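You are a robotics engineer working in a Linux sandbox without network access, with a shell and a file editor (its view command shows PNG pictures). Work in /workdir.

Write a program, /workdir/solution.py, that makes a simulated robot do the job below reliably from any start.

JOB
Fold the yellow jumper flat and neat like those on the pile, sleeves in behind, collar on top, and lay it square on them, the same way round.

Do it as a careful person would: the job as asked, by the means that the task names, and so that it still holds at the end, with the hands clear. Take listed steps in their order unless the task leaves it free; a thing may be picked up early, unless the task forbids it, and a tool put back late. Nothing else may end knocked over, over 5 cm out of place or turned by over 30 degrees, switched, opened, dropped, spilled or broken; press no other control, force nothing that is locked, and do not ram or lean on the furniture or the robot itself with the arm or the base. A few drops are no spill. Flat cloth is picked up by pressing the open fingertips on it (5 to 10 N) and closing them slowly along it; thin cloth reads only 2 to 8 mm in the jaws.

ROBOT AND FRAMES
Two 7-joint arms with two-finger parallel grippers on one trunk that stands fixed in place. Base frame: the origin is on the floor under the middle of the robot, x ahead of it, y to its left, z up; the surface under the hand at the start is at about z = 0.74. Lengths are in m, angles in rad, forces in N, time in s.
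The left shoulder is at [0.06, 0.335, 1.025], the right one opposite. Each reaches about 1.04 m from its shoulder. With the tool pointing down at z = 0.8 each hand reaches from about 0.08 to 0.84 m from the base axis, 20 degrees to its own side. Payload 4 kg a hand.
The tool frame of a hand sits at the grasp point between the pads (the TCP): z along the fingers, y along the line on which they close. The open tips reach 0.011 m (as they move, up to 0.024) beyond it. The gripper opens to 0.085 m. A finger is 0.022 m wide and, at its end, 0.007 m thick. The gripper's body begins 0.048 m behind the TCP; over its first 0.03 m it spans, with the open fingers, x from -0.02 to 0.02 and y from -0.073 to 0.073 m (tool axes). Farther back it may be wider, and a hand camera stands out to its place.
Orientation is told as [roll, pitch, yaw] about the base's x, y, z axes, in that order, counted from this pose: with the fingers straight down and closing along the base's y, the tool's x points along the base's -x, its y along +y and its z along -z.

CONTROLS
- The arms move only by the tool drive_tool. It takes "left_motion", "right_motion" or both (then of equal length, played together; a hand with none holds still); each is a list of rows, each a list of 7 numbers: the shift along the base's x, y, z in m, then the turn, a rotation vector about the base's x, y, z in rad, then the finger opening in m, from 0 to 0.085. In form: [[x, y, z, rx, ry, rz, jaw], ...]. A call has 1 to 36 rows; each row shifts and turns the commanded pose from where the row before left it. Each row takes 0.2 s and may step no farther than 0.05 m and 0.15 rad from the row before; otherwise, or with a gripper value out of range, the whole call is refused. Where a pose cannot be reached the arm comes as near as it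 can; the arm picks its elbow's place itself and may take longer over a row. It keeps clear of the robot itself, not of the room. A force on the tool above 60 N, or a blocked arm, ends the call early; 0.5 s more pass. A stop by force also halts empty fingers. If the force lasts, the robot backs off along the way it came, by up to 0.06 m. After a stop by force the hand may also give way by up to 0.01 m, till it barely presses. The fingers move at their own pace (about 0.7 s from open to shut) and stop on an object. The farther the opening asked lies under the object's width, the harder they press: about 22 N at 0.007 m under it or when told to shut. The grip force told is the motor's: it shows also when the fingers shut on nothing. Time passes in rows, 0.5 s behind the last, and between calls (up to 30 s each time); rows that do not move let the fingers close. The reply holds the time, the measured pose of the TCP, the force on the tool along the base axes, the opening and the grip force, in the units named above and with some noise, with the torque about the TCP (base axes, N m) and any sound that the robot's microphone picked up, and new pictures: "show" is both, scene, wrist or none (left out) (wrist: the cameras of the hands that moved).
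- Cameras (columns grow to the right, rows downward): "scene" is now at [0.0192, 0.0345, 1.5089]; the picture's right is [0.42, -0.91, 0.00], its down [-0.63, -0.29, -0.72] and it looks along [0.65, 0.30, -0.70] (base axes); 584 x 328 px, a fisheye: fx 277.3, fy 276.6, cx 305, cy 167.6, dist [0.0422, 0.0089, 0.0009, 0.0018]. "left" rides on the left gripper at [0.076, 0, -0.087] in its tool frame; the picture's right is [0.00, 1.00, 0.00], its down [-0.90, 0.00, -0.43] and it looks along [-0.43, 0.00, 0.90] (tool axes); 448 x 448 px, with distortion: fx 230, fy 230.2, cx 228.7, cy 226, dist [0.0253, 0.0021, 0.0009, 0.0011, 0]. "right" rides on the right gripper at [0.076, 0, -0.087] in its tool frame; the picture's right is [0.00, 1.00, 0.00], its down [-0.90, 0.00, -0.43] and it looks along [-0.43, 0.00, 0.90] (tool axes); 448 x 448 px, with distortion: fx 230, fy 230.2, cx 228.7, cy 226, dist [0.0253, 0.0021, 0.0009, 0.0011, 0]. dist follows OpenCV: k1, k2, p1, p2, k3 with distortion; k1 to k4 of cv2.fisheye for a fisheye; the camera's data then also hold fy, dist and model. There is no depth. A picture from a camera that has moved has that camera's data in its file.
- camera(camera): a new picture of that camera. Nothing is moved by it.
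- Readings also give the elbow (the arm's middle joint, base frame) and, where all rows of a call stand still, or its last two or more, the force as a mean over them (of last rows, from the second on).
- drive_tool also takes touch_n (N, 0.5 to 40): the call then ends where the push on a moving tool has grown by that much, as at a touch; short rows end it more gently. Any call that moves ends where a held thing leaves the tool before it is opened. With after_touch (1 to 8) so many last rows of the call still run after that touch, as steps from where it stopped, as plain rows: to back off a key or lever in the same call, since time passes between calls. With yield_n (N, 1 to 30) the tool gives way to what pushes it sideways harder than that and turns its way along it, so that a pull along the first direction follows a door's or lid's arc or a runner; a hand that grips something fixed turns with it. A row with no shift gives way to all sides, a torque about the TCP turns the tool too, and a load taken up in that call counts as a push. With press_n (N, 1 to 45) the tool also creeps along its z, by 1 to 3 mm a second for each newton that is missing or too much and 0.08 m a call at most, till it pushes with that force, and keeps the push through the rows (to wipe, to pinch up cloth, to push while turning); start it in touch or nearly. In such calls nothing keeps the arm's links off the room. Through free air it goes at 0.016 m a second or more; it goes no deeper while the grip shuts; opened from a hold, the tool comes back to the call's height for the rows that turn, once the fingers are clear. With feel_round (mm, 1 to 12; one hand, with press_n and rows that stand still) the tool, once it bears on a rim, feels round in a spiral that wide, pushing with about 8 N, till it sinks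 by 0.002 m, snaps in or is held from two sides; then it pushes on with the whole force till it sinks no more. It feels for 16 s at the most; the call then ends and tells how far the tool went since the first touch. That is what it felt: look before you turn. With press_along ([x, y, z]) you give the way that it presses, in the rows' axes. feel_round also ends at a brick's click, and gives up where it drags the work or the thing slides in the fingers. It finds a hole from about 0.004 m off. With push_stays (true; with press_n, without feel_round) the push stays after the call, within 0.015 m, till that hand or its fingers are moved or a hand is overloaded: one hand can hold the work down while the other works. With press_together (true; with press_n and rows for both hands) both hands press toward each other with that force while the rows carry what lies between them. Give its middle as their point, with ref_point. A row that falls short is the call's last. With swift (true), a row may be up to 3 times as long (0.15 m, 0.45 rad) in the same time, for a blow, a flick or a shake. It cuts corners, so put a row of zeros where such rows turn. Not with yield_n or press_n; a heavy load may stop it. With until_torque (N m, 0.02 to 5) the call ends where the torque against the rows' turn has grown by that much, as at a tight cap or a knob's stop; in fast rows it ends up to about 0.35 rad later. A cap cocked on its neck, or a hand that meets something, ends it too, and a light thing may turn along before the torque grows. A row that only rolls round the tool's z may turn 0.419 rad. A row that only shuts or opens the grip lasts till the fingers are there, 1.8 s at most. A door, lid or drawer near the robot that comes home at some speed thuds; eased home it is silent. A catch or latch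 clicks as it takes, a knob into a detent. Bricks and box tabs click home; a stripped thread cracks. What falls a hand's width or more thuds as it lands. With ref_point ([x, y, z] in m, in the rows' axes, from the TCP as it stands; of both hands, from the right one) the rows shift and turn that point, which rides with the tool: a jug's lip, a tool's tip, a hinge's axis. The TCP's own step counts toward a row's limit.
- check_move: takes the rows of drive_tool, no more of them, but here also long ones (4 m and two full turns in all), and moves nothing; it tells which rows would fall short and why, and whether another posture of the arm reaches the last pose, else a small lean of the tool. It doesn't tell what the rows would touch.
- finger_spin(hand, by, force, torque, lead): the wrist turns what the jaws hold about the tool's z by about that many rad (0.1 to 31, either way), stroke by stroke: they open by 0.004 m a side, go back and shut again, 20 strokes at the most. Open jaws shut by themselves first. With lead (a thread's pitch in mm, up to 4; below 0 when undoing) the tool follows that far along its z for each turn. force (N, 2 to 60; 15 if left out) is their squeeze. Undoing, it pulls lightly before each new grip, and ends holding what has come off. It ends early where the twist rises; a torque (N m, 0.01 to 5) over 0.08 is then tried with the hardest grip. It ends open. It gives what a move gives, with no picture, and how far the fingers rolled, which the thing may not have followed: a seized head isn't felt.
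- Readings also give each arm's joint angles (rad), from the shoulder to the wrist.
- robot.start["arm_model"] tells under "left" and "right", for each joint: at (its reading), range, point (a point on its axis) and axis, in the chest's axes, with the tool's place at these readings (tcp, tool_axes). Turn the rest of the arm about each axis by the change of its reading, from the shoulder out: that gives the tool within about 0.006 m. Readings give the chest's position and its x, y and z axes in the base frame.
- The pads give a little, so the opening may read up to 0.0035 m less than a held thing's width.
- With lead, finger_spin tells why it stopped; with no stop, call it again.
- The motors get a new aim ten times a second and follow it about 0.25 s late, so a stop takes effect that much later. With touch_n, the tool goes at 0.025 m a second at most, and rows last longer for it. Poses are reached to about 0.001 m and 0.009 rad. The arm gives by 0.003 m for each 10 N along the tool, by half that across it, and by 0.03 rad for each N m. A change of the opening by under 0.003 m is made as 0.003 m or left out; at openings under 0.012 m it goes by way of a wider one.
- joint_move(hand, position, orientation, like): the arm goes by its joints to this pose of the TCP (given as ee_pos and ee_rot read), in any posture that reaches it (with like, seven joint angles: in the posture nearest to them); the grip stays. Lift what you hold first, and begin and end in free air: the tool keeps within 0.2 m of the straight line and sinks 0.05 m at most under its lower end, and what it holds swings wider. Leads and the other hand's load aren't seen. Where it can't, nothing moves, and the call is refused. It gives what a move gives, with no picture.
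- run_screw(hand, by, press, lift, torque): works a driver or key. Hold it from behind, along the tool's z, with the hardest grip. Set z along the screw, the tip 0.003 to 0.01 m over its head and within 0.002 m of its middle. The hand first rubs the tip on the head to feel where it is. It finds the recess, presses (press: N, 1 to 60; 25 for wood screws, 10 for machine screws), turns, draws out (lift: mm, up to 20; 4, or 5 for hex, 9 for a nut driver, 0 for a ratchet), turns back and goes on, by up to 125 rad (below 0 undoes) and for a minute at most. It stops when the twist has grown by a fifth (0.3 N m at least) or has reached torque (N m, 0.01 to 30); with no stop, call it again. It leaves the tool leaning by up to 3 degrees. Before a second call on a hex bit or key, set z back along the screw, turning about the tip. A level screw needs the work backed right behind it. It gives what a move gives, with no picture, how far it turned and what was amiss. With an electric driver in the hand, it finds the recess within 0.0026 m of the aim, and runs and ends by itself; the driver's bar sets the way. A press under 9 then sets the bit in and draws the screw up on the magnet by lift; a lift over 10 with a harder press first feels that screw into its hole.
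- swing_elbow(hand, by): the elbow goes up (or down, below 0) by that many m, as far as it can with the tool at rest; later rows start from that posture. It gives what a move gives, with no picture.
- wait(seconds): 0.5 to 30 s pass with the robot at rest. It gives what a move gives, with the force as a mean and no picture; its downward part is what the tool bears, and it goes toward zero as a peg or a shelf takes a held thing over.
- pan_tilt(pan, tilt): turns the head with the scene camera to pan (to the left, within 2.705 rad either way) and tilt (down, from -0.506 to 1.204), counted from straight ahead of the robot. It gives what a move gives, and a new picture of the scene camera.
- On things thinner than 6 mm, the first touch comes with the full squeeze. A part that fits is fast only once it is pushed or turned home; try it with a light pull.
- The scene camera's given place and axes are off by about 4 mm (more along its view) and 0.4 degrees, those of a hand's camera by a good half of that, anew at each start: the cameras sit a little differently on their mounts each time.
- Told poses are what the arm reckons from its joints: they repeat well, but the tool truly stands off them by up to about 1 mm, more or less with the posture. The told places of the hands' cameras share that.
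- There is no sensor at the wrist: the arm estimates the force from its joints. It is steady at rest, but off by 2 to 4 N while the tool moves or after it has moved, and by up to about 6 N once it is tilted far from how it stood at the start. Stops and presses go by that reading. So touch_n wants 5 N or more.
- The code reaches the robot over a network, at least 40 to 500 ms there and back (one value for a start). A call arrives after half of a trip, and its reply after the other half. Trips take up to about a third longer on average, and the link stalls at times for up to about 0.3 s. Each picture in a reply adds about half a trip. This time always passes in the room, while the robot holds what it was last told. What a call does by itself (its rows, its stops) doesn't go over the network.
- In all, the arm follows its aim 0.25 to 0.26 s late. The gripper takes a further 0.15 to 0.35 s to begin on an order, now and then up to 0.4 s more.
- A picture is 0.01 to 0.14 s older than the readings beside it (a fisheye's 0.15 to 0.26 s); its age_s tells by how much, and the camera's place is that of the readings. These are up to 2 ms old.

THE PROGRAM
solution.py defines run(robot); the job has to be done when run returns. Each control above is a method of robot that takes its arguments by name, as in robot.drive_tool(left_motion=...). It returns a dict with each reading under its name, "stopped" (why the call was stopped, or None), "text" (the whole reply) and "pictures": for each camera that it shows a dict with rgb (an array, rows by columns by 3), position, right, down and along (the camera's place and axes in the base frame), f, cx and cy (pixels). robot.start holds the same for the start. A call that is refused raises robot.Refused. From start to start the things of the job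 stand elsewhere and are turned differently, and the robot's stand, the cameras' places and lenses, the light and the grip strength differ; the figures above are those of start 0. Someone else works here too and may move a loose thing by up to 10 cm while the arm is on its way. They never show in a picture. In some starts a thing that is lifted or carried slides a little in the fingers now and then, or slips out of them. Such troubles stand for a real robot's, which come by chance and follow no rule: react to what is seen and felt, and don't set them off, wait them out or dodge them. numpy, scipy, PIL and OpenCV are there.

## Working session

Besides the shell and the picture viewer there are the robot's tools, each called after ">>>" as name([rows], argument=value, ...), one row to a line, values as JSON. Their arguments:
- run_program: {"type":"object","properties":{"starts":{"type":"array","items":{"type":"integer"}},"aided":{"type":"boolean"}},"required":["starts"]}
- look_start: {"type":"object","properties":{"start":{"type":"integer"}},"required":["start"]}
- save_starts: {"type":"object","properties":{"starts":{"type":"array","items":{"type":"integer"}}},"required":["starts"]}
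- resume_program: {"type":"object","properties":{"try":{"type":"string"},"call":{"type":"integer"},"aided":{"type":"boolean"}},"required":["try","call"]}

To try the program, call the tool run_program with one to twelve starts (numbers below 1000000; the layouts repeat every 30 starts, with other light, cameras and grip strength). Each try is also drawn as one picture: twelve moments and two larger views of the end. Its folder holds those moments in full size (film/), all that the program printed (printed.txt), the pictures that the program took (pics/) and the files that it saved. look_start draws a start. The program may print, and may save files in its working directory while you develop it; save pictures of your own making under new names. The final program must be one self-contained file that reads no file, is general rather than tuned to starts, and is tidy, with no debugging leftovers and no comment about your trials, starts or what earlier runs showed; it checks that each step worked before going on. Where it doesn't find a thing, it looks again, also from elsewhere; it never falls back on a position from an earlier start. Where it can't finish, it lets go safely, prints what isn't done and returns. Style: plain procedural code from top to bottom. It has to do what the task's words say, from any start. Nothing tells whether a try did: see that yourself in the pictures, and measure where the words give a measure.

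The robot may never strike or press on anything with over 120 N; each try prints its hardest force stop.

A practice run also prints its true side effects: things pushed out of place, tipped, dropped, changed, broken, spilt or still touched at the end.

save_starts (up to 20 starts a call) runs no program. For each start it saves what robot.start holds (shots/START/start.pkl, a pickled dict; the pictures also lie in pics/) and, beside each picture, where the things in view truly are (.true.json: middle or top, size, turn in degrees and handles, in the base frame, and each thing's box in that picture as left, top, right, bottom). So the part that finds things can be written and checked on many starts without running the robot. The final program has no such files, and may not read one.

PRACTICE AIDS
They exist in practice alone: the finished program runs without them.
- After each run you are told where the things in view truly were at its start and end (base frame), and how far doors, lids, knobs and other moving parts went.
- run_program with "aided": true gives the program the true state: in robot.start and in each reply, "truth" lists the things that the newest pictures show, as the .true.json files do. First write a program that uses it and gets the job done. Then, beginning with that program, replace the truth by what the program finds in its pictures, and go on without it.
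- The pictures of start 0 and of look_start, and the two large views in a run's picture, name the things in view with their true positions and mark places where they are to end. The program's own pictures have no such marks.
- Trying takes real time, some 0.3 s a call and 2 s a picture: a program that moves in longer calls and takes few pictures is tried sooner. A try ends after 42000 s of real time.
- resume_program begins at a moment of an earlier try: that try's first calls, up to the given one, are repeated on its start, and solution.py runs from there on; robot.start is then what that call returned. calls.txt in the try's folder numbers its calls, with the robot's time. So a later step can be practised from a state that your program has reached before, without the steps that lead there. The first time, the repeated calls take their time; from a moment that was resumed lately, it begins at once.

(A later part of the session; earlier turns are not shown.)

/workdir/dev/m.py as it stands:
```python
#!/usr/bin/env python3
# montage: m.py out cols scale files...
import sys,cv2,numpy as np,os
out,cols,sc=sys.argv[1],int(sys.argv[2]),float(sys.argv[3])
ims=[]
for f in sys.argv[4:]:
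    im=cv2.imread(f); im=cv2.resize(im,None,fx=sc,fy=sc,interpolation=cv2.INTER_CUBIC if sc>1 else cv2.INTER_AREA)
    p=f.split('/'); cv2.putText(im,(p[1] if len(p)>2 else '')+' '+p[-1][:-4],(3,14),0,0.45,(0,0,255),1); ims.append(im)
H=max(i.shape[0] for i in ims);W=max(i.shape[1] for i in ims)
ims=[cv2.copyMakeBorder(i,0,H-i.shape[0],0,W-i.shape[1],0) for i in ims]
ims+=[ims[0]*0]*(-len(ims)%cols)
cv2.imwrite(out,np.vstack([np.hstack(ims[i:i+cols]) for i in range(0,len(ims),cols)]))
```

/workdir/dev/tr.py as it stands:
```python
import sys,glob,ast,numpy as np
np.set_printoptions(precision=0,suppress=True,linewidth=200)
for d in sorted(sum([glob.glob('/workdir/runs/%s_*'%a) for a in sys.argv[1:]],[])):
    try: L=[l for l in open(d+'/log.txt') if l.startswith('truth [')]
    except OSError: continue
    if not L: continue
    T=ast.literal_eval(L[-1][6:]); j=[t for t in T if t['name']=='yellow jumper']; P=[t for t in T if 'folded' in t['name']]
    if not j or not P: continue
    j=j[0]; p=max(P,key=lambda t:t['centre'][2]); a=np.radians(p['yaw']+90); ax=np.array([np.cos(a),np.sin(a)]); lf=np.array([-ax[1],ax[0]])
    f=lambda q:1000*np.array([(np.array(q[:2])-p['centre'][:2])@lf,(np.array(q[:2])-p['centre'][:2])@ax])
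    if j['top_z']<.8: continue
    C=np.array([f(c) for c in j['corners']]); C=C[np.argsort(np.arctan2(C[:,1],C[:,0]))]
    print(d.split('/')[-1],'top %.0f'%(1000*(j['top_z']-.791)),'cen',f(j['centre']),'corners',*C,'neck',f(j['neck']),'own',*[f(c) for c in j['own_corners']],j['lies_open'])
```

>>> run_program(starts=[153,155,160,162,165,168,169,171,173,174,176,178], aided=true)

```text
start 153: the program ran to its end; ended at 552 s after 212 calls; force stops 0; side effects: none; picture: runs/017_start153/film.png
truly, at the start (base frame, m): yellow jumper middle [0.499, 0.392, 0.764], its own corners (two of the hem, then the upper outer ends) [[0.509, 0.489, 0.745], [0.59, 0.309, 0.743], [0.525, 0.35, 0.748], [0.444, 0.385, 0.743]], the middle of its top edge [0.564, 0.418, 0.741], 20% lying open; folded yellow jumper middle [0.515, 0.145, 0.778], turned -77.0 degrees; folded yellow jumper middle [0.516, 0.165, 0.753], turned -80.0 degrees
truly, at the end (base frame, m): yellow jumper middle [0.492, 0.142, 0.805], its own corners (two of the hem, then the upper outer ends) [[0.532, 0.105, 0.798], [0.533, 0.174, 0.799], [0.583, 0.14, 0.793], [0.509, 0.205, 0.801]], the middle of its top edge [0.605, 0.182, 0.789], 24% lying open; scarf middle [0.508, -0.4, 0.803], its own corners [[0.736, -0.507, 0.803], [0.742, -0.319, 0.803], [0.284, -0.299, 0.803], [0.278, -0.487, 0.803]], 100% lying open
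a hand did not get where it was sent
The jumper lies folded on the pile.
real 4684

start 155: the program ran to its end; ended at 513 s after 189 calls; force stops 0; side effects: none; picture: runs/017_start155/film.png
truly, at the start (base frame, m): yellow jumper middle [0.666, 0.269, 0.764], its own corners (two of the hem, then the upper outer ends) [[0.654, 0.172, 0.745], [0.577, 0.354, 0.743], [0.641, 0.311, 0.749], [0.721, 0.275, 0.743]], the middle of its top edge [0.601, 0.244, 0.741], 20% lying open; folded yellow jumper middle [0.604, 0.484, 0.778], turned 70.0 degrees; folded yellow jumper middle [0.6, 0.48, 0.753], turned 67.0 degrees; sealed box of size dots middle [0.27, 0.77, 0.77], turned 95.0 degrees
truly, at the end (base frame, m): yellow jumper middle [0.621, 0.477, 0.806], its own corners (two of the hem, then the upper outer ends) [[0.591, 0.524, 0.801], [0.58, 0.455, 0.803], [0.624, 0.551, 0.805], [0.541, 0.463, 0.804]], the middle of its top edge [0.528, 0.525, 0.793], 22% lying open; sealed box of size dots middle [0.27, 0.77, 0.77], turned 95.0 degrees; folded yellow jumper middle [0.604, 0.484, 0.778], turned 70.0 degrees; folded yellow jumper middle [0.6, 0.48, 0.753], turned 67.0 degrees
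The jumper lies folded on the pile.
real 4968

start 160: the program ran to its end; ended at 510 s after 209 calls; force stops 0; side effects: none; picture: runs/017_start160/film.png
truly, at the start (base frame, m): yellow jumper middle [0.598, 0.134, 0.764], its own corners (two of the hem, then the upper outer ends) [[0.647, 0.219, 0.745], [0.649, 0.021, 0.743], [0.605, 0.085, 0.748], [0.546, 0.149, 0.743]], the middle of its top edge [0.668, 0.132, 0.741], 20% lying open; folded yellow jumper middle [0.593, -0.241, 0.778], turned -63.0 degrees; folded yellow jumper middle [0.593, -0.223, 0.753], turned -66.0 degrees
truly, at the end (base frame, m): yellow jumper middle [0.578, -0.251, 0.805], its own corners (two of the hem, then the upper outer ends) [[0.634, -0.269, 0.8], [0.598, -0.209, 0.8], [0.635, -0.233, 0.802], [0.614, -0.185, 0.803]], the middle of its top edge [0.675, -0.197, 0.792], 24% lying open; folded yellow jumper middle [0.594, -0.241, 0.778], turned -63.0 degrees; folded yellow jumper middle [0.593, -0.223, 0.753], turned -66.0 degrees; scarf middle [0.608, -0.7, 0.803], its own corners [[0.836, -0.807, 0.803], [0.842, -0.619, 0.803], [0.384, -0.599, 0.803], [0.378, -0.787, 0.803]], 100% lying open
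The jumper lies folded on the pile.
a hand did not get where it was sent
the left arm keeps its posture: it found no way there; nothing moved
real 4382

start 162: the program ran to its end; ended at 486 s after 191 calls; force stops 0; side effects: none; picture: runs/017_start162/film.png
truly, at the start (base frame, m): yellow jumper middle [0.492, -0.015, 0.764], its own corners (two of the hem, then the upper outer ends) [[0.543, 0.069, 0.745], [0.538, -0.129, 0.743], [0.497, -0.063, 0.749], [0.44, 0.003, 0.743]], the middle of its top edge [0.561, -0.019, 0.741], 20% lying open; folded yellow jumper middle [0.465, -0.298, 0.778], turned -84.0 degrees; folded yellow jumper middle [0.467, -0.286, 0.753], turned -86.0 degrees
truly, at the end (base frame, m): yellow jumper middle [0.451, -0.299, 0.806], its own corners (two of the hem, then the upper outer ends) [[0.507, -0.344, 0.806], [0.503, -0.241, 0.802], [0.497, -0.311, 0.797], [0.473, -0.262, 0.797]], the middle of its top edge [0.55, -0.287, 0.796], 21% lying open; folded yellow jumper middle [0.465, -0.298, 0.778], turned -84.0 degrees; folded yellow jumper middle [0.467, -0.286, 0.753], turned -86.0 degrees
The jumper lies folded on the pile.
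a hand did not get where it was sent
real 4473

start 165: the program ran to its end; ended at 654 s after 215 calls; force stops 0; side effects: none; picture: runs/017_start165/film.png
truly, at the start (base frame, m): yellow jumper middle [0.577, 0.363, 0.764], its own corners (two of the hem, then the upper outer ends) [[0.608, 0.456, 0.745], [0.648, 0.262, 0.743], [0.593, 0.317, 0.748], [0.523, 0.368, 0.743]], the middle of its top edge [0.646, 0.374, 0.741], 20% lying open; folded yellow jumper middle [0.571, 0.061, 0.778], turned -72.0 degrees; folded yellow jumper middle [0.572, 0.082, 0.753], turned -75.0 degrees
truly, at the end (base frame, m): yellow jumper middle [0.55, 0.055, 0.805], its own corners (two of the hem, then the upper outer ends) [[0.611, 0.016, 0.797], [0.575, 0.1, 0.802], [0.623, 0.027, 0.796], [0.582, 0.089, 0.798]], the middle of its top edge [0.662, 0.074, 0.795], 24% lying open; scarf middle [0.558, -0.5, 0.803], its own corners [[0.786, -0.607, 0.803], [0.792, -0.419, 0.803], [0.334, -0.399, 0.803], [0.328, -0.587, 0.803]], 100% lying open
a hand did not get where it was sent
The jumper lies folded on the pile.
real 5219

start 168: the program ran to its end; ended at 1068 s after 415 calls; force stops 0; side effects: none; picture: runs/017_start168/film.png
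truly, at the start (base frame, m): yellow jumper middle [0.533, -0.012, 0.764], its own corners (two of the hem, then the upper outer ends) [[0.536, 0.086, 0.745], [0.629, -0.089, 0.743], [0.561, -0.052, 0.749], [0.479, -0.022, 0.743]], the middle of its top edge [0.596, 0.019, 0.741], 20% lying open; folded yellow jumper middle [0.476, -0.271, 0.778], turned -87.0 degrees; folded yellow jumper middle [0.48, -0.263, 0.753], turned -90.0 degrees
truly, at the end (base frame, m): yellow jumper middle [0.458, -0.261, 0.805], its own corners (two of the hem, then the upper outer ends) [[0.515, -0.28, 0.797], [0.515, -0.214, 0.8], [0.478, -0.295, 0.799], [0.521, -0.238, 0.796]], the middle of its top edge [0.562, -0.259, 0.799], 23% lying open; folded yellow jumper middle [0.476, -0.271, 0.778], turned -87.0 degrees; folded yellow jumper middle [0.48, -0.263, 0.753], turned -90.0 degrees; scarf middle [0.508, -0.8, 0.803], its own corners [[0.736, -0.907, 0.803], [0.742, -0.719, 0.803], [0.284, -0.699, 0.803], [0.278, -0.887, 0.803]], 100% lying open
the cloth has slipped from the fingers
The jumper lies folded on the pile.
a hand did not get where it was sent
real 9160

start 169: the program ran to its end; ended at 489 s after 203 calls; force stops 0; side effects: none; picture: runs/017_start169/film.png
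truly, at the start (base frame, m): yellow jumper middle [0.503, -0.039, 0.764], its own corners (two of the hem, then the upper outer ends) [[0.53, 0.055, 0.745], [0.579, -0.136, 0.743], [0.522, -0.084, 0.749], [0.449, -0.036, 0.743]], the middle of its top edge [0.572, -0.024, 0.741], 20% lying open; folded yellow jumper middle [0.496, -0.381, 0.778], turned -93.0 degrees; folded yellow jumper middle [0.505, -0.374, 0.753], turned -95.0 degrees
truly, at the end (base frame, m): yellow jumper middle [0.476, -0.389, 0.806], its own corners (two of the hem, then the upper outer ends) [[0.522, -0.436, 0.801], [0.527, -0.354, 0.799], [0.476, -0.46, 0.806], [0.516, -0.334, 0.806]], the middle of its top edge [0.579, -0.394, 0.796], 22% lying open; folded yellow jumper middle [0.496, -0.381, 0.778], turned -93.0 degrees; folded yellow jumper middle [0.505, -0.374, 0.753], turned -95.0 degrees; scarf middle [0.508, -0.8, 0.803], its own corners [[0.737, -0.907, 0.803], [0.743, -0.719, 0.803], [0.284, -0.699, 0.803], [0.278, -0.887, 0.803]], 100% lying open
The jumper lies folded on the pile.
a hand did not get where it was sent
real 4369

start 171: the program ran to its end; ended at 1247 s after 470 calls; force stops 0; side effects: none; picture: runs/017_start171/film.png
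truly, at the start (base frame, m): yellow jumper middle [0.48, 0.013, 0.764], its own corners (two of the hem, then the upper outer ends) [[0.52, 0.103, 0.745], [0.542, -0.094, 0.743], [0.492, -0.034, 0.749], [0.427, 0.023, 0.743]], the middle of its top edge [0.55, 0.019, 0.741], 20% lying open; folded yellow jumper middle [0.439, -0.401, 0.778], turned -93.0 degrees; folded yellow jumper middle [0.448, -0.393, 0.753], turned -95.0 degrees
truly, at the end (base frame, m): yellow jumper middle [0.429, -0.392, 0.805], its own corners (two of the hem, then the upper outer ends) [[0.464, -0.422, 0.805], [0.481, -0.347, 0.804], [0.461, -0.43, 0.8], [0.493, -0.388, 0.796]], the middle of its top edge [0.531, -0.416, 0.794], 22% lying open; folded yellow jumper middle [0.439, -0.401, 0.778], turned -93.0 degrees; folded yellow jumper middle [0.448, -0.393, 0.753], turned -95.0 degrees; scarf middle [0.508, -0.8, 0.803], its own corners [[0.737, -0.907, 0.803], [0.743, -0.719, 0.803], [0.284, -0.699, 0.803], [0.278, -0.887, 0.803]], 100% lying open
the right arm keeps its posture: it found no way there; nothing moved
the right arm keeps its posture: it found no way there; nothing moved
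the right arm keeps its posture: it found no way there; nothing moved
a hand did not get where it was sent
a hand did not get where it was sent
a hand did not get where it was sent
a hand did not get where it was sent
the packet is not square or not of the pile's size
the trailing end does not show
the trailing end does not show
the trailing end does not show
the trailing end does not show
The jumper lies folded on the pile.
a hand did not get where it was sent
real 9778

start 173: the program ran to its end; ended at 521 s after 202 calls; force stops 0; side effects: none; picture: runs/017_start173/film.png
truly, at the start (base frame, m): yellow jumper middle [0.472, 0.174, 0.764], its own corners (two of the hem, then the upper outer ends) [[0.518, 0.26, 0.745], [0.526, 0.062, 0.743], [0.481, 0.125, 0.748], [0.42, 0.188, 0.743]], the middle of its top edge [0.542, 0.174, 0.741], 20% lying open; folded yellow jumper middle [0.572, -0.099, 0.778], turned -92.0 degrees; folded yellow jumper middle [0.58, -0.092, 0.753], turned -95.0 degrees
truly, at the end (base frame, m): yellow jumper middle [0.555, -0.1, 0.805], its own corners (two of the hem, then the upper outer ends) [[0.592, -0.13, 0.796], [0.592, -0.056, 0.799], [0.599, -0.105, 0.797], [0.596, -0.056, 0.802]], the middle of its top edge [0.665, -0.105, 0.79], 22% lying open; scarf middle [0.458, -0.65, 0.803], its own corners [[0.686, -0.757, 0.803], [0.692, -0.569, 0.803], [0.234, -0.549, 0.803], [0.228, -0.737, 0.803]], 100% lying open
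The jumper lies folded on the pile.
real 4556

start 174: the program ran to its end; ended at 532 s after 207 calls; force stops 0; side effects: none; picture: runs/017_start174/film.png
truly, at the start (base frame, m): yellow jumper middle [0.641, -0.032, 0.764], its own corners (two of the hem, then the upper outer ends) [[0.653, 0.065, 0.745], [0.73, -0.117, 0.743], [0.666, -0.074, 0.749], [0.586, -0.038, 0.743]], the middle of its top edge [0.706, -0.007, 0.741], 20% lying open; folded yellow jumper middle [0.662, -0.326, 0.778], turned -58.0 degrees; folded yellow jumper middle [0.662, -0.309, 0.753], turned -60.0 degrees
truly, at the end (base frame, m): yellow jumper middle [0.651, -0.337, 0.805], its own corners (two of the hem, then the upper outer ends) [[0.728, -0.357, 0.801], [0.666, -0.288, 0.8], [0.702, -0.316, 0.797], [0.672, -0.29, 0.806]], the middle of its top edge [0.742, -0.283, 0.794], 22% lying open
The jumper lies folded on the pile.
real 4690

start 176: the program ran to its end; ended at 1100 s after 422 calls; force stops 0; side effects: none; picture: runs/017_start176/film.png
truly, at the start (base frame, m): yellow jumper middle [0.593, 0.351, 0.764], its own corners (two of the hem, then the upper outer ends) [[0.587, 0.449, 0.745], [0.697, 0.284, 0.743], [0.626, 0.314, 0.749], [0.541, 0.335, 0.743]], the middle of its top edge [0.653, 0.388, 0.741], 20% lying open; folded yellow jumper middle [0.575, -0.008, 0.778], turned -107.0 degrees; folded yellow jumper middle [0.58, -0.003, 0.753], turned -110.0 degrees
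truly, at the end (base frame, m): yellow jumper middle [0.558, -0.003, 0.807], its own corners (two of the hem, then the upper outer ends) [[0.574, -0.092, 0.818], [0.592, 0.016, 0.807], [0.56, -0.049, 0.813], [0.604, -0.003, 0.808]], the middle of its top edge [0.66, -0.025, 0.793], 20% lying open; scarf middle [0.558, -0.5, 0.803], its own corners [[0.786, -0.607, 0.803], [0.792, -0.419, 0.803], [0.334, -0.399, 0.803], [0.328, -0.587, 0.803]], 100% lying open
the top of the packet lies askew
the trailing end does not show
The jumper lies folded on the pile.
real 8513

start 178: the program ran to its end; ended at 516 s after 209 calls; force stops 0; side effects: none; picture: runs/017_start178/film.png
truly, at the start (base frame, m): yellow jumper middle [0.544, -0.041, 0.764], its own corners (two of the hem, then the upper outer ends) [[0.562, 0.055, 0.745], [0.628, -0.131, 0.743], [0.567, -0.085, 0.749], [0.489, -0.044, 0.743]], the middle of its top edge [0.611, -0.02, 0.741], 20% lying open; folded yellow jumper middle [0.464, -0.235, 0.778], turned -95.0 degrees; folded yellow jumper middle [0.472, -0.228, 0.753], turned -97.0 degrees
truly, at the end (base frame, m): yellow jumper middle [0.451, -0.232, 0.805], its own corners (two of the hem, then the upper outer ends) [[0.512, -0.266, 0.798], [0.505, -0.19, 0.798], [0.505, -0.271, 0.803], [0.508, -0.215, 0.799]], the middle of its top edge [0.551, -0.236, 0.798], 22% lying open; folded yellow jumper middle [0.464, -0.235, 0.778], turned -95.0 degrees; scarf middle [0.508, -0.8, 0.803], its own corners [[0.737, -0.907, 0.803], [0.743, -0.719, 0.803], [0.284, -0.699, 0.803], [0.278, -0.887, 0.803]], 100% lying open; folded yellow jumper middle [0.472, -0.228, 0.753], turned -97.0 degrees
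The jumper lies folded on the pile.
a hand did not get where it was sent
real 5222
```

```bash
cd /workdir; python3 dev/tr.py 017; S="153 155 160 162 165 168 169 171 173 174 176 178"; python3 dev/m.py /tmp/c.png 4 0.85 $(for s in $S; do ls runs/017_start$s/*side_views*png | head -1; done); for s in $S; do echo "== $s"; grep -E "^(bend|SETBACK|final|packet|spine)" runs/017_start$s/log.txt | sed 's/array//g; s/np.float64//' | cut -c1-170; done
```

```text
017_start153 top 37 cen [  2. -23.] corners [-77. -90.] [ 95. -87.] [75. 85.] [-60.  91.] neck [16. 96.] own [-43.   8.] [24. 24.] [-20.  65.] [60.  8.] 0.24
017_start155 top 44 cen [  1. -18.] corners [-90. -84.] [ 86. -76.] [73. 74.] [-82.  66.] neck [-13.  85.] own [-33.  26.] [35. 13.] [-70.   4.] [41. 52.] 0.22
017_start160 top 41 cen [ -2. -19.] corners [-96. -88.] [ 78. -83.] [76. 77.] [-92.  69.] neck [ 2. 92.] own [-43.  23.] [27. 18.] [-11.  40.] [41. 43.] 0.24
017_start162 top 42 cen [  0. -14.] corners [-93. -76.] [ 77. -82.] [84. 88.] [-70.  81.] neck [ 2. 86.] own [-50.  37.] [53. 44.] [-16.  30.] [35. 12.] 0.21
017_start165 top 42 cen [ -0. -22.] corners [-82. -78.] [ 97. -83.] [96. 77.] [-86.  68.] neck [-17.  90.] own [-56.  24.] [35. 16.] [-49.  39.] [22. 19.] 0.24
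017_start168 top 39 cen [ 11. -17.] corners [-74. -90.] [100. -76.] [93. 79.] [-72.  84.] neck [ 7. 87.] own [-11.  38.] [55. 42.] [-24.   1.] [31. 47.] 0.23
017_start169 top 49 cen [ -9. -20.] corners [-92. -78.] [ 70. -88.] [85. 77.] [-81.  83.] neck [-9. 84.] own [-54.  29.] [29. 30.] [-80. -16.] [48. 18.] 0.22
017_start171 top 40 cen [  8. -10.] corners [-64. -83.] [ 99. -73.] [96. 79.] [-79.  89.] neck [-10.  93.] own [-20.  26.] [56. 39.] [-28.  23.] [16. 53.] 0.22
017_start173 top 38 cen [ -2. -17.] corners [-92. -78.] [ 81. -83.] [82. 81.] [-80.  79.] neck [-1. 93.] own [-30.  22.] [44. 18.] [-5. 27.] [44. 22.] 0.22
017_start174 top 40 cen [ -3. -15.] corners [-94. -77.] [ 77. -85.] [85. 77.] [-76.  84.] neck [-8. 91.] own [-62.  38.] [30. 24.] [-13.  39.] [25. 28.] 0.22
017_start176 top 47 cen [ -0. -19.] corners [-78. -80.] [ 93. -81.] [77. 74.] [-71.  59.] neck [ 8. 85.] own [-81.  23.] [28.  8.] [-44.  -3.] [13. 25.] 0.2
017_start178 top 40 cen [  2. -13.] corners [-82. -74.] [ 89. -81.] [90. 81.] [-76.  83.] neck [ 7. 87.] own [-27.  51.] [48. 37.] [-32.  44.] [24. 42.] 0.22
== 153
bend 0.043
spine 0.0212 0.0032 [83. 83. 86. 89. 91. 93. 98.] [78. 81. 81. 82. 82. 86. 84.]
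packet (([0.62 , 0.406]), ([0.996, 0.094])) [0.182 0.185] fill 0.9086 (([ 0.009, -0.002]), (-2.9876645843024976))
packet (([0.382, 0.378]), ([ 1.   , -0.005])) [0.182 0.186] fill 0.9105 (([ 0.009, -0.002]), (-2.990804188881664))
final [-0. -0.] -0.0149 overhang 0.0098 [-0.096  0.089 -0.093  0.093]
== 155
bend -0.0342
spine -0.0162 -0.0021 [84. 85. 87. 87. 86. 83. 80.] [85. 83. 90. 92. 94. 91. 86.]
packet (([0.408, 0.037]), ([-0.976,  0.217])) [0.181 0.171] fill 0.9313 (([ 0.002, -0.01 ]), (0.00895770899513515))
final [-0.006 -0.003] -0.0137 overhang 0.011 [-0.098  0.086 -0.087  0.084]
== 160
bend -0.0062
spine -0.002 -0.0019 [87. 84. 86. 84. 82. 85. 86.] [79. 85. 91. 95. 97. 93. 82.]
packet (([0.697, 0.131]), ([ 0.944, -0.33 ])) [0.189 0.179] fill 0.9502 (([ 0.008, -0.008]), (-3.1028290617747265))
packet (([0.671, 0.103]), ([ 0.969, -0.247])) [0.189 0.179] fill 0.9535 (([ 0.007, -0.009]), (-3.1009631288974724))
final [-0.006  0.001] 0.031 overhang 0.015 [-0.102  0.088 -0.087  0.092]
== 162
bend 0.0194
spine 0.0181 -0.0007 [85. 78. 83. 82. 79. 76. 75.] [80. 84. 88. 88. 81. 73. 68.]
packet (([0.647, 0.036]), ([0.979, 0.203])) [0.176 0.174] fill 0.9209 (([ 0.004, -0.017]), (-3.093161311797936))
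final [-0.005  0.006] 0.0026 overhang 0.0039 [-0.09   0.084 -0.082  0.087]
== 165
bend 0.0001
spine -0.0279 0.004 [85. 86. 91. 94. 94. 91. 92.] [75. 75. 74. 84. 95. 94. 89.]
packet (([0.648, 0.322]), ([0.98, 0.2 ])) [0.187 0.167] fill 0.9684 (([ 0.009, -0.008]), (3.0793831926700452))
packet (([0.461, 0.298]), ([0.985, 0.175])) [0.185 0.177] fill 0.9302 (([ 0.006, -0.014]), (3.132521043054199))
final [ 0.001 -0.001] -0.09 overhang 0.0108 [-0.097  0.095 -0.092  0.09 ]
== 168
bend -0.0689
spine -0.0443 -0.0029 [83. 81. 82. 82. 81. 80. 79.] [77. 82. 86. 89. 93. 97. 96.]
packet (([0.638, 0.063]), ([1.   , 0.006])) [0.176 0.178] fill 0.9683 (([-0.003, -0.009]), (3.0890205252792633))
SETBACK the cloth has slipped from the fingers
bend -0.0222
spine -0.0172 -0.0002 [87. 84. 88. 88. 90. 91. 87.] [83. 84. 86. 87. 93. 96. 93.]
packet (([0.619, 0.099]), ([0.999, 0.049])) [0.186 0.172] fill 0.9595 (([-0.003, -0.015]), (3.0407226316174683))
final [0.01  0.001] 0.0208 overhang 0.0118 [-0.091  0.098 -0.089  0.085]
== 169
bend 0.0146
spine -0.0003 0.0009 [85. 81. 87. 88. 90. 91. 87.] [80. 81. 84. 87. 90. 86. 84.]
packet (([0.626, 0.079]), ([0.99 , 0.143])) [0.175 0.172] fill 0.9522 (([-0.004, -0.015]), (3.0309500711170587))
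final [0.003 0.002] -0.0173 overhang 0.0116 [-0.098  0.085 -0.087  0.086]
== 171
bend -0.019
spine -0.0095 -0.0019 [81. 81. 83. 80. 76. 73. 72.] [78. 82. 87. 89. 86. 80. 75.]
packet (([0.629, 0.082]), ([ 1.   , -0.009])) [0.171 0.173] fill 0.8864 (([-0.001, -0.013]), (3.053199320471954))
SETBACK a hand did not get where it was sent
SETBACK again a hand did not get where it was sent
SETBACK again a hand did not get where it was sent
SETBACK again a hand did not get where it was sent
packet (([0.629, 0.082]), ([ 1.   , -0.012])) [0.172 0.173] fill 0.8783 (([-0.001, -0.012]), (3.0557411742025655))
SETBACK the packet is not square or not of the pile's size
SETBACK the trailing end does not show
SETBACK the trailing end does not show
SETBACK the trailing end does not show
SETBACK the trailing end does not show
bend -0.0137
spine -0.0187 0.0005 [82. 81. 84. 87. 88. 87. 83.] [76. 79. 82. 85. 88. 90. 89.]
packet (([0.634, 0.097]), ([ 0.993, -0.119])) [0.174 0.173] fill 0.9797 (([-0.007, -0.011]), (3.0220058822548204))
final [0.01  0.007] -0.0133 overhang 0.01 [-0.083  0.096 -0.082  0.093]
== 173
bend 0.0086
spine -0.0161 0.002 [89. 83. 88. 86. 84. 85. 90.] [71. 76. 83. 88. 93. 90. 83.]
packet (([0.627, 0.206]), ([ 0.981, -0.195])) [0.179 0.169] fill 0.9489 (([ 0.006, -0.013]), (3.13529172674318))
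packet (([0.615, 0.193]), ([ 0.982, -0.19 ])) [0.178 0.17 ] fill 0.9489 (([ 0.005, -0.013]), (-3.1369797044051655))
final [-0.003  0.004] 0.0196 overhang 0.0114 [-0.098  0.083 -0.085  0.09 ]
== 174
bend 0.0056
spine -0.0032 0.0009 [85. 81. 89. 90. 91. 90. 86.] [80. 83. 85. 88. 90. 90. 84.]
packet (([0.687, 0.155]), ([ 0.96 , -0.281])) [0.177 0.176] fill 0.9431 (([ 0.002, -0.012]), (3.13455813271721))
packet (([0.662, 0.133]), ([ 0.952, -0.308])) [0.177 0.175] fill 0.9519 (([ 0.   , -0.013]), (3.1295524340083407))
final [-0.003  0.001] 0.036 overhang 0.0082 [-0.094  0.087 -0.087  0.091]
== 176
bend 0.0173
spine 0.0394 -0.0036 [70. 72. 79. 82. 84. 85. 83.] [85. 85. 93. 90. 86. 82. 79.]
packet (([0.655, 0.226]), ([ 0.997, -0.073])) [0.175 0.172] fill 0.9374 (([ 0.005, -0.013]), (-2.970816282366645))
SETBACK the top of the packet lies askew
SETBACK the trailing end does not show
bend -0.0147
spine 0.0054 -0.0021 [78. 81. 84. 85. 83. 80. 79.] [87. 79. 91. 90. 87. 82. 81.]
packet (([0.652, 0.205]), ([ 0.967, -0.255])) [0.175 0.172] fill 0.9154 (([-0.005, -0.018]), (3.127596125552242))
packet (([0.595, 0.235]), ([ 0.939, -0.343])) [0.176 0.172] fill 0.9143 (([-0.003, -0.018]), (-3.136946565255383))
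final [ 0.003 -0.   ] 0.0116 overhang 0.0027 [-0.085  0.089 -0.087  0.085]
== 178
bend 0.017
spine -0.0002 0.0017 [87. 83. 86. 87. 89. 90. 87.] [80. 82. 82. 85. 89. 87. 83.]
packet (([0.618, 0.087]), ([0.996, 0.088])) [0.176 0.17 ] fill 0.9638 (([-0.   , -0.013]), (3.11622236581041))
final [0.006 0.004] 0.003 overhang 0.0058 [-0.09   0.092 -0.086  0.088]
```

View /tmp/c.png

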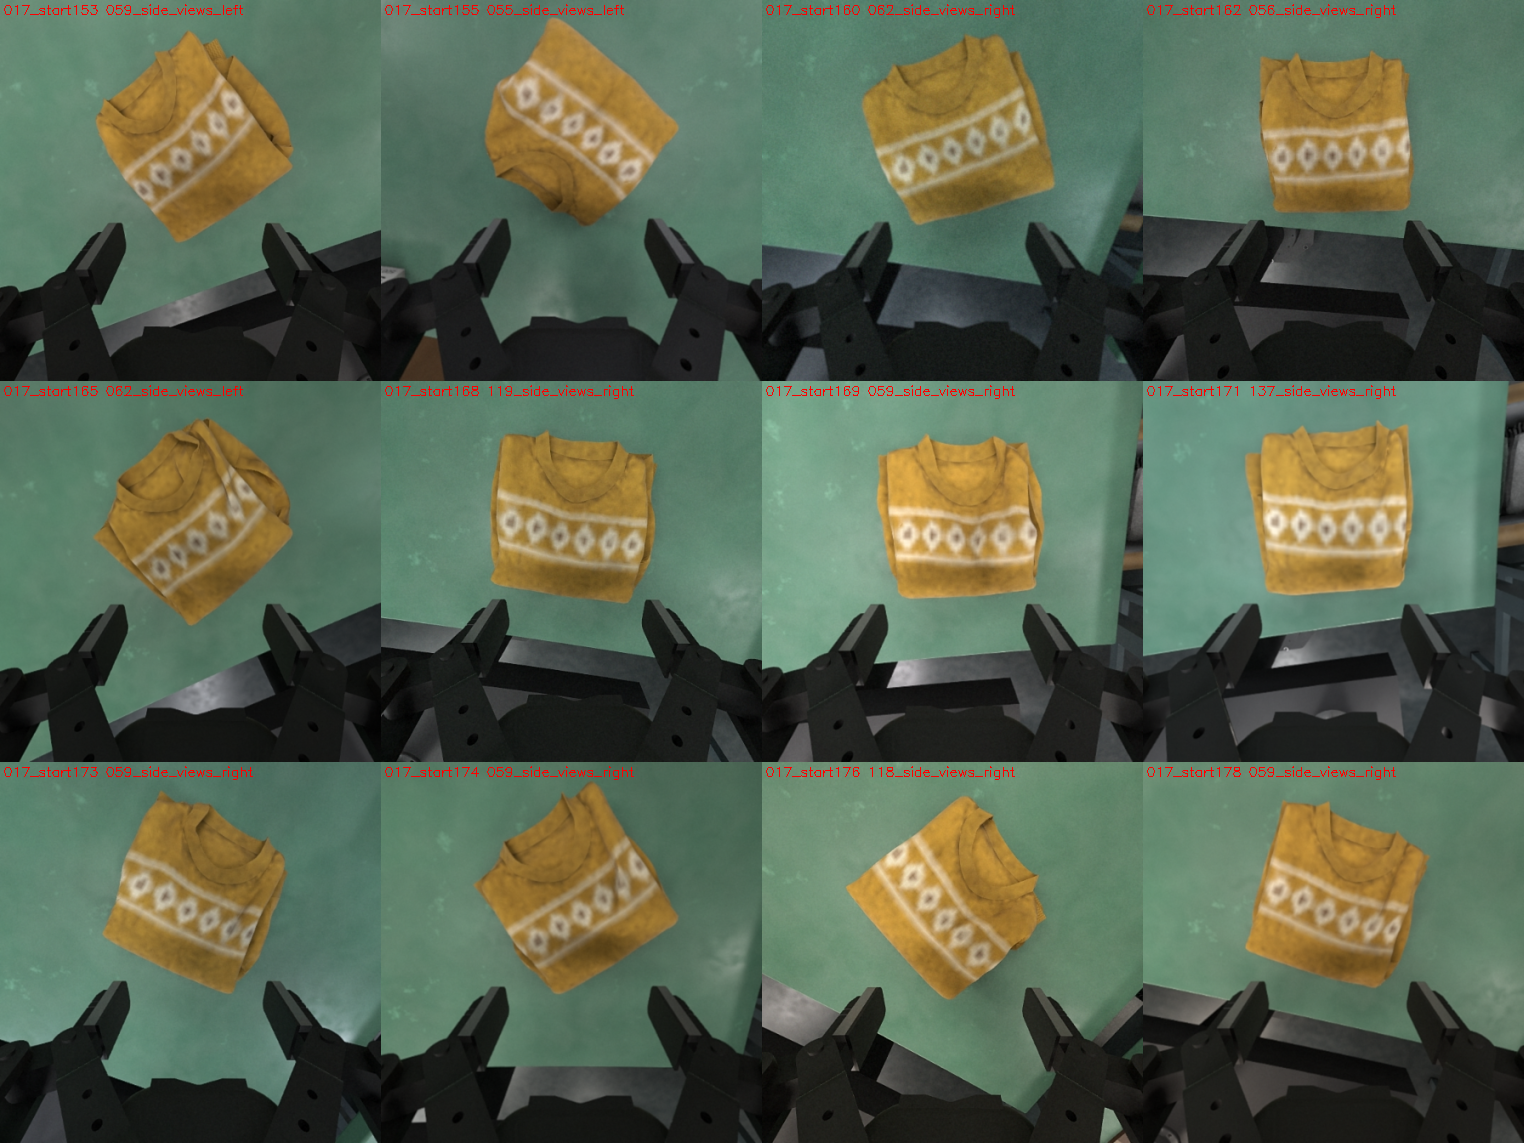

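```bash
cd /workdir; n=$(grep -n "^SETBACK a hand" runs/017_start171/log.txt | head -1 | cut -d: -f1); sed -n "$((n-22)),$((n+14))p" runs/017_start171/log.txt | sed 's/array//g' | cut -c1-260; grep -n "keeps its" runs/017_start171/printed.txt; grep -n -i "refus\|joint_move" runs/017_start171/calls.txt | head -30 | cut -c1-200
```

```text
close_on t=358.1 real=3263  | l [0.382 0.144 0.766] err 0.003 F[-2, 0, 7] gap 2.0/41 j[0.4, 0.6, -0.3, 2.3, 1.2, 0.3, -0.2]
close_on t=359.1 real=3283  | l [0.382 0.144 0.772] err 0.002 F[0, -1, -1] gap 2.0/41 j[0.3, 0.6, -0.4, 2.3, 1.2, 0.3, -0.1]
GRIP l 2.0 lean 0.19 yaw off 0.00
fold_in_half t=361.3 real=3332  | l [0.387 0.152 0.779] err 0.002 F[1, -1, 1] gap 2.0/41 j[-0.4, 0.9, -0.9, 2.2, 0.9, 0.4, 0.5] | r [0.38  0.021 0.779] err 0.001 F[-3, 1, 0] gap 2.4/40 j[0.7, 0.7, 0.1, 2.0, 2.1, -0.4, -1.3]
  pic 040_fold_in_half_scene
turn_over t=364.7 real=3443  | l [0.697 0.151 0.781] err 0.001 F[1, -1, 0] gap 2.0/40 j[-0.0, 1.4, -0.8, 0.5, 0.4, 1.6, 1.3] | r [0.694 0.011 0.78 ] err 0.001 F[-1, 2, 2] gap 2.4/40 j[0.4, 1.3, 0.3, 0.5, 2.4, -1.4, -1.8]
let_go t=367.8 real=3527  | l [0.717 0.152 0.891] err 0.002 F[0, -1, 0] gap 22.9/0 j[-0.1, 1.2, -0.9, 0.5, 0.4, 1.6, 1.3] | r [0.714 0.011 0.89 ] err 0.001 F[-2, 1, 1] gap 23.5/0 j[0.4, 1.1, 0.4, 0.5, 2.4, -1.4, -1.8]
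park t=372.8 real=3532  | l [0.329 0.633 1.06 ] err 0.001 F[0, 0, 1] gap 85.1/0 j[-1.1, 0.3, -0.4, 1.5, 0.1, 1.4, -0.1] | r [ 0.329 -0.499  1.06 ] err 0.001 F[-2, 0, 0] gap 85.1/0 j[0.9, 0.1, 1.6, 1.8, 3.0, -1.3, -3.0]
  pic 041_look_scene
look t=378.3 real=3539  | l [0.594 0.101 0.939] err 0.001 F[0, -1, 0] gap 85.1/0 j[0.0, 0.7, -0.7, 1.4, 0.6, 1.0, -0.4]
  pic 042_look_left
HEIGHT top 0.049 centre 0.018
park t=382.6 real=3543  | l [0.33  0.627 1.061] err 0.001 F[0, 0, 0] gap 85.1/0 j[-1.2, 0.3, -0.4, 1.5, 0.1, 1.4, -0.1] | r [ 0.329 -0.5    1.06 ] err 0.001 F[0, 1, 0] gap 85.1/0 j[0.8, 0.4, 1.8, 1.8, 2.8, -1.4, -2.6]
packet (([0.629, 0.082]), ([ 1.   , -0.009])) [0.171 0.173] fill 0.8864 (([-0.001, -0.013]), np.float64(3.053199320471954))
better (([0.629, 0.082]), ([ 1.   , -0.009])) (([0.629, 0.082]), ([ 1.   , -0.009])) 0.0003 0.0003
measure_pile t=384.8 real=3546  | r [ 0.384 -0.385  1.02 ] err 0.000 F[1, 0, -1] gap 85.1/0 j[1.3, 0.5, 2.1, 2.0, 2.5, -1.3, -2.3]
  pic 043_measure_pile_right
park t=387.4 real=3549  | l [0.329 0.629 1.06 ] err 0.001 F[0, -1, 0] gap 85.1/0 j[-1.2, 0.3, -0.4, 1.5, 0.1, 1.4, -0.1] | r [ 0.33  -0.5    1.061] err 0.000 F[1, 0, -1] gap 85.1/0 j[0.7, 0.4, 1.9, 1.8, 2.7, -1.5, -2.5]
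pile (([ 0.442, -0.395]), ([ 0.999, -0.047]))
hover t=392.2 real=3554  | l [0.646 0.176 0.893] err 0.093 F[1, 0, -1] gap 42.5/0 j[-0.1, 0.9, -0.6, 1.1, 0.4, 1.2, -0.5] | r [ 0.636 -0.025  0.898] err 0.109 F[0, 0, 0] gap 42.9/0 j[0.9, 1.3, 1.7, 1.0, 1.6, -1.8, -3.1] right hand out of reach, approached as f
  pic 044_hover_right
  pic 045_hover_left
SETBACK a hand did not get where it was sent
let_go t=395.0 real=3557  | l [0.646 0.177 0.964] err 0.000 F[0, -2, 1] gap 30.4/0 j[-0.1, 0.8, -0.6, 1.0, 0.3, 1.4, -0.5]
put_down t=398.9 real=3562  | l [0.331 0.627 1.06 ] err 0.001 F[0, -1, 0] gap 85.1/0 j[-1.1, 0.3, -0.4, 1.5, 0.1, 1.4, -0.1]
  pic 046_put_down_scene
let_go t=401.0 real=3564  | r [ 0.636 -0.024  0.904] err 0.064 F[-1, 2, 0] gap 29.7/0 j[0.9, 1.3, 1.6, 1.0, 1.7, -1.8, -3.1] right hand out of reach, approached as far as the arm can: row 5 (row 5: joint 7 at its end (1 is at the shoulder); short by 0.009 m an
SETBACK again a hand did not get where it was sent
let_go t=402.7 real=3565  | r [ 0.634 -0.023  0.91 ] err 0.064 F[-1, 2, 0] gap 29.7/0 j[0.9, 1.3, 1.6, 1.0, 1.7, -1.8, -3.1] right hand out of reach, approached as far as the arm can: row 5 (row 5: joint 7 at its end (1 is at the shoulder); short by 0.008 m an
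SETBACK again a hand did not get where it was sent
let_go t=404.5 real=3567  | r [ 0.633 -0.022  0.917] err 0.063 F[-1, 1, -2] gap 29.7/0 j[0.9, 1.2, 1.6, 0.9, 1.7, -1.8, -3.1] right hand out of reach, approached as far as the arm can: row 5 (row 5: joint 7 at its end (1 is at the shoulder); short by 0.008 m a
SETBACK again a hand did not get where it was sent
park t=408.6 real=3571  | l [0.329 0.629 1.062] err 0.002 F[0, 0, 0] gap 85.1/0 j[-1.2, 0.3, -0.4, 1.5, 0.1, 1.4, -0.1] | r [ 0.331 -0.499  1.059] err 0.002 F[-1, 2, -1] gap 84.7/0 j[0.6, 0.7, 2.0, 1.8, 2.5, -1.6, -2.3]
set_posture t=422.0 real=3583  | r [ 0.33  -0.5    1.061] err 0.000 F[0, 0, 0] gap 84.7/0 j[-0.9, 0.0, -0.3, 1.8, 0.0, 1.3, -0.0]
  pic 047_look_scene
look t=427.1 real=3589  | l [0.593 0.101 0.94 ] err 0.001 F[0, 1, 0] gap 85.1/0 j[0.0, 0.7, -0.7, 1.4, 0.5, 1.0, -0.4]
  pic 048_look_left
1:the right arm keeps its posture: it found no way there; nothing moved
2:the right arm keeps its posture: it found no way there; nothing moved
3:the right arm keeps its posture: it found no way there; nothing moved
1:1 7.0 s joint_move
2:2 14.0 s joint_move
159:159 422.0 s joint_move
447:447 1190.6 s joint_move
457:457 1209.3 s joint_move
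460:460 1219.3 s joint_move
463:463 1229.0 s joint_move
467:467 1247.3 s joint_move
```

```bash
cd /workdir; grep -l "keeps its posture" runs/01[2-7]*/printed.txt | while read f; do echo $f $(grep -c "keeps its" $f); done; echo; for f in runs/01[5-7]*/log.txt; do echo -n "$(grep -c '^set_posture' $f) "; done; echo; S="153 155 160 162 165 168 169 171 173 174 176 178"; for s in $S; do echo "$s: $(grep HEIGHT runs/017_start$s/log.txt | tail -5 | awk '{printf "%s/%s ", $3,$5}')"; done; sed -n 146,152p runs/017_start171/calls.txt; python3 dev/m.py /tmp/c.png 4 0.85 $(for s in $S; do ls runs/017_start$s/*side_views*png | tail -1; done)
```

```text
runs/017_start160/printed.txt 1
runs/017_start171/printed.txt 3

4 2 3 4 3 4 3 3 3 2 3 3 3 2 3 2 2 4 3 2 5 4 2 3 5 5 2 5 4 4 4 8 3 4 3 3 
153: 0.044/0.015 0.044/0.014 0.095/0.067 0.089/0.065 0.087/0.065 
155: 0.041/0.009 0.053/0.017 0.100/0.069 0.099/0.067 0.094/0.066 
160: 0.044/0.016 0.044/0.015 0.099/0.067 0.100/0.065 0.091/0.065 
162: 0.034/0.010 0.049/0.018 0.097/0.069 0.095/0.067 0.092/0.066 
165: 0.050/0.016 0.046/0.015 0.099/0.067 0.093/0.065 0.092/0.065 
168: 0.039/0.008 0.049/0.016 0.096/0.067 0.092/0.065 0.089/0.065 
169: 0.038/0.008 0.056/0.018 0.102/0.068 0.096/0.066 0.099/0.066 
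171: 0.032/0.009 0.047/0.016 0.096/0.067 0.091/0.066 0.090/0.065 
173: 0.047/0.017 0.044/0.015 0.093/0.067 0.091/0.065 0.088/0.065 
174: 0.043/0.015 0.042/0.014 0.096/0.067 0.094/0.065 0.090/0.065 
176: 0.046/0.017 0.045/0.016 0.101/0.069 0.097/0.067 0.097/0.067 
178: 0.038/0.008 0.048/0.015 0.098/0.067 0.092/0.065 0.090/0.065 
146 374.2 s pan_tilt
147 374.5 s camera
148 378.3 s drive_tool
149 382.6 s drive_tool
150 384.8 s drive_tool
151 387.4 s drive_tool
152 392.2 s drive_tool
```

View /tmp/c.png

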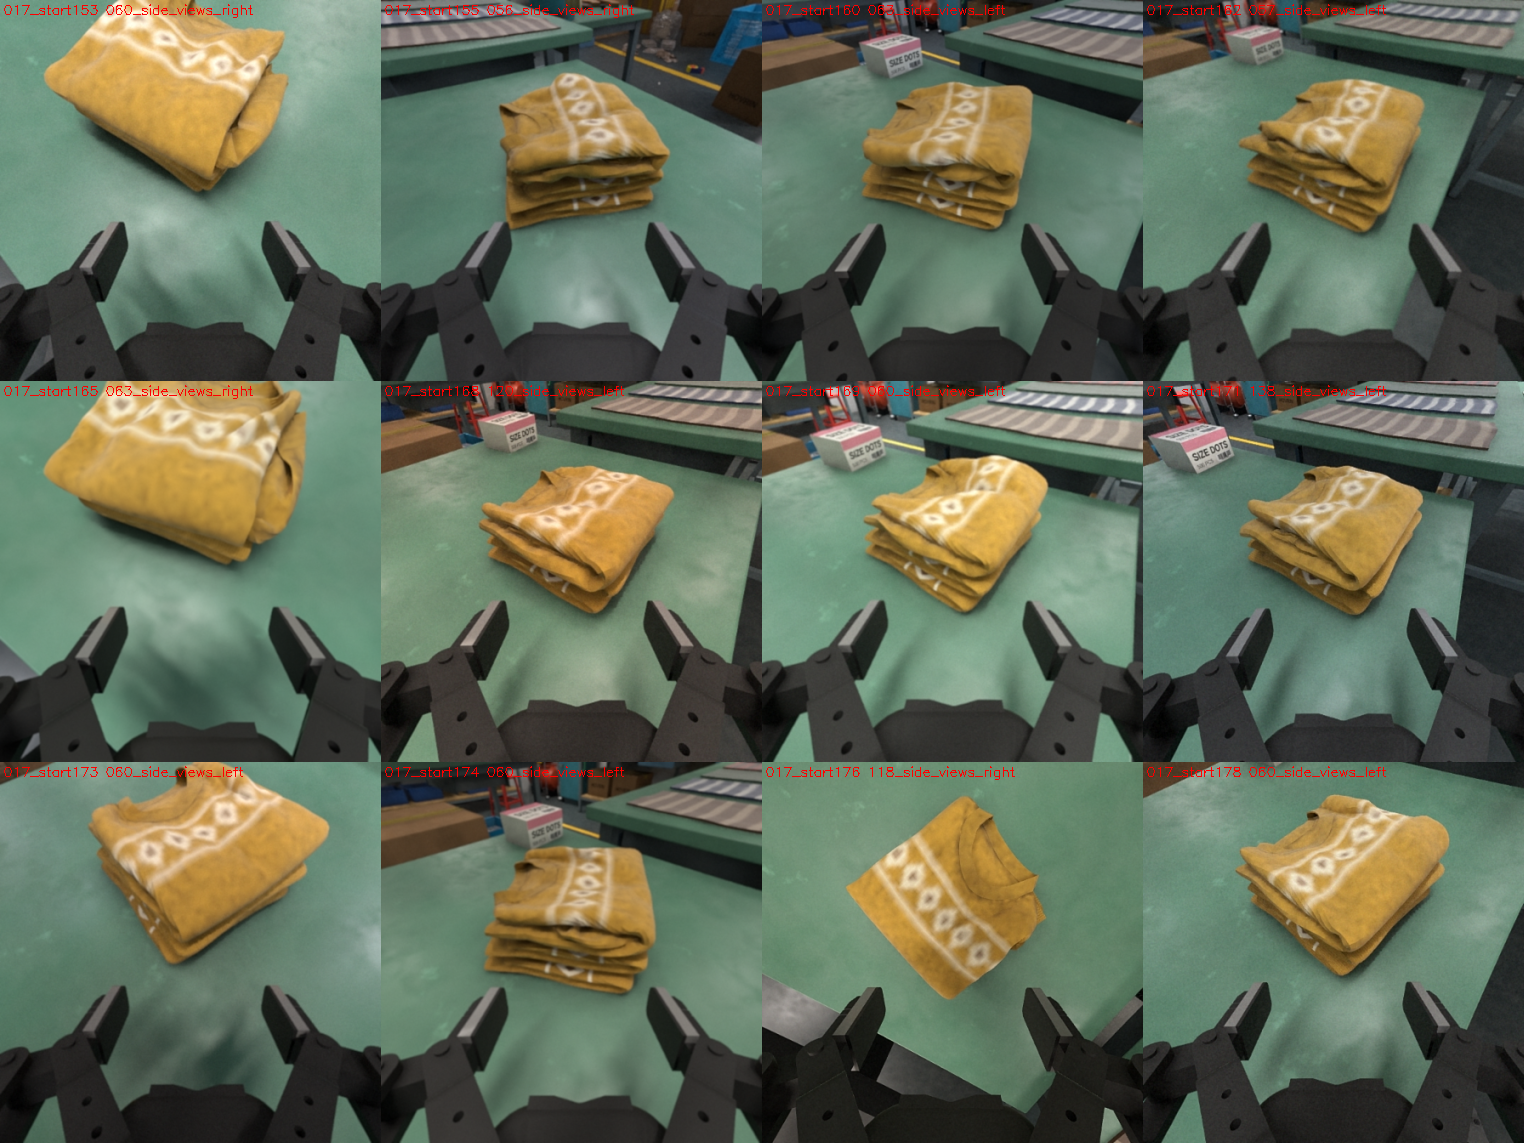

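```bash
cd /workdir; for s in 169 155 176; do grep -n -E "^(let_go|pile|park|packet)" runs/017_start$s/log.txt | awk -F: '{print}' | tail -9 | cut -c1-110; done; grep -n " 4[45][0-9]\.[0-9] s" runs/017_start169/calls.txt | head -30
```

```text
266:park t=412.2 real=3292  | l [0.33  0.624 1.061] err 0.000 F[0, 0, 0] gap 85.3/0 j[-1.2, 0.2, -0.4, 1.6, 0.
267:pile (array([ 0.495, -0.378]), array([ 0.999, -0.039]))
288:let_go t=438.3 real=4166  | l [ 0.547 -0.303  0.898] err 0.003 F[2, -1, -2] gap 34.9/0 j[0.8, 1.2, -0.5, 0
289:park t=443.9 real=4170  | l [0.331 0.623 1.059] err 0.002 F[0, -1, -2] gap 85.3/0 j[-1.0, 0.2, -0.2, 1.6, 
304:park t=461.2 real=4345  | l [0.329 0.624 1.059] err 0.002 F[2, -2, 0] gap 85.3/0 j[-1.0, 0.2, -0.2, 1.6, 0
308:park t=465.7 real=4349  | l [0.33  0.624 1.061] err 0.001 F[0, 0, 0] gap 85.3/0 j[-1.0, 0.2, -0.2, 1.6, 0.
313:park t=470.6 real=4353  | l [0.33  0.624 1.061] err 0.001 F[0, -1, 0] gap 85.3/0 j[-1.0, 0.2, -0.2, 1.6, 0
316:park t=479.1 real=4361  | l [ 0.406 -0.233  0.881] err 0.001 F[1, -1, -1] gap 85.3/0 j[-1.6, -1.0, -2.2, 2
317:park t=481.7 real=4363  | l [0.383 0.034 0.937] err 0.606 F[1, -1, -1] gap 85.3/0 j[-1.4, -0.5, -1.8, 2.5,
251:park t=441.8 real=4427  | l [0.329 0.593 1.061] err 0.001 F[0, 0, 0] gap 85.3/0 j[-0.9, 0.2, -0.1, 1.6, 0.
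252:pile (array([0.607, 0.482]), array([-0.939,  0.345]))
273:let_go t=466.0 real=4801  | l [0.591 0.565 0.893] err 0.001 F[-1, 0, 0] gap 35.7/0 j[-0.7, 0.9, -0.5, 1.0,
274:park t=471.7 real=4806  | l [0.331 0.593 1.061] err 0.002 F[0, 1, 0] gap 84.7/0 j[-1.0, 0.2, -0.2, 1.6, 0.
289:park t=489.7 real=4947  | l [0.33  0.592 1.061] err 0.001 F[0, 0, 0] gap 84.7/0 j[-0.9, 0.2, -0.2, 1.6, 0.
293:park t=495.5 real=4953  | l [0.331 0.592 1.06 ] err 0.002 F[1, 0, 1] gap 84.7/0 j[-0.9, 0.2, -0.2, 1.6, 0.
298:park t=499.9 real=4957  | l [0.329 0.593 1.06 ] err 0.001 F[0, 0, 0] gap 84.7/0 j[-0.9, 0.2, -0.2, 1.6, 0.
301:park t=507.6 real=4964  | r [0.513 0.34  0.88 ] err 0.001 F[1, 0, 0] gap 85.3/0 j[1.3, 1.0, 0.6, 1.6, 0.3,
302:park t=512.5 real=4968  | l [0.33  0.594 1.06 ] err 0.001 F[0, 0, 0] gap 84.7/0 j[-0.9, 0.2, -0.2, 1.6, 0.
596:park t=1027.0 real=7846  | l [0.328 0.8   1.06 ] err 0.002 F[0, 1, 0] gap 85.1/0 j[-1.1, 0.6, -0.1, 1.0, 0
597:packet (array([0.595, 0.235]), array([ 0.939, -0.343])) [0.176 0.172] fill 0.9143 (array([-0.003, -0.018])
601:park t=1034.6 real=7852  | l [0.331 0.799 1.06 ] err 0.001 F[1, 1, -1] gap 85.1/0 j[-1.1, 0.6, -0.1, 1.0, 
602:pile (array([ 0.573, -0.005]), array([ 0.953, -0.302]))
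626:let_go t=1063.7 real=8389  | l [0.632 0.045 0.894] err 0.002 F[3, 0, -1] gap 34.9/0 j[0.3, 0.9, -0.3, 0.9,
627:park t=1068.8 real=8392  | l [0.331 0.799 1.061] err 0.001 F[2, 1, 1] gap 84.8/0 j[-1.0, 0.6, 0.2, 1.0, -0
641:park t=1086.9 real=8503  | l [0.329 0.799 1.061] err 0.001 F[3, -1, -1] gap 84.8/0 j[-1.0, 0.6, 0.2, 1.0, 
645:park t=1093.2 real=8508  | l [0.331 0.799 1.06 ] err 0.001 F[2, 0, 1] gap 84.8/0 j[-1.0, 0.6, 0.2, 1.0, -0
650:park t=1100.0 real=8513  | l [0.33  0.799 1.061] err 0.001 F[3, 1, 0] gap 84.8/0 j[-1.0, 0.6, 0.2, 1.0, -0
184:184 443.9 s drive_tool
185:185 447.3 s joint_move
186:186 449.8 s drive_tool
187:187 451.0 s drive_tool
188:188 451.7 s drive_tool
189:189 453.1 s drive_tool
190:190 453.9 s drive_tool
191:191 455.2 s drive_tool
192:192 456.4 s drive_tool
193:193 457.8 s drive_tool
194:194 458.7 s drive_tool
```

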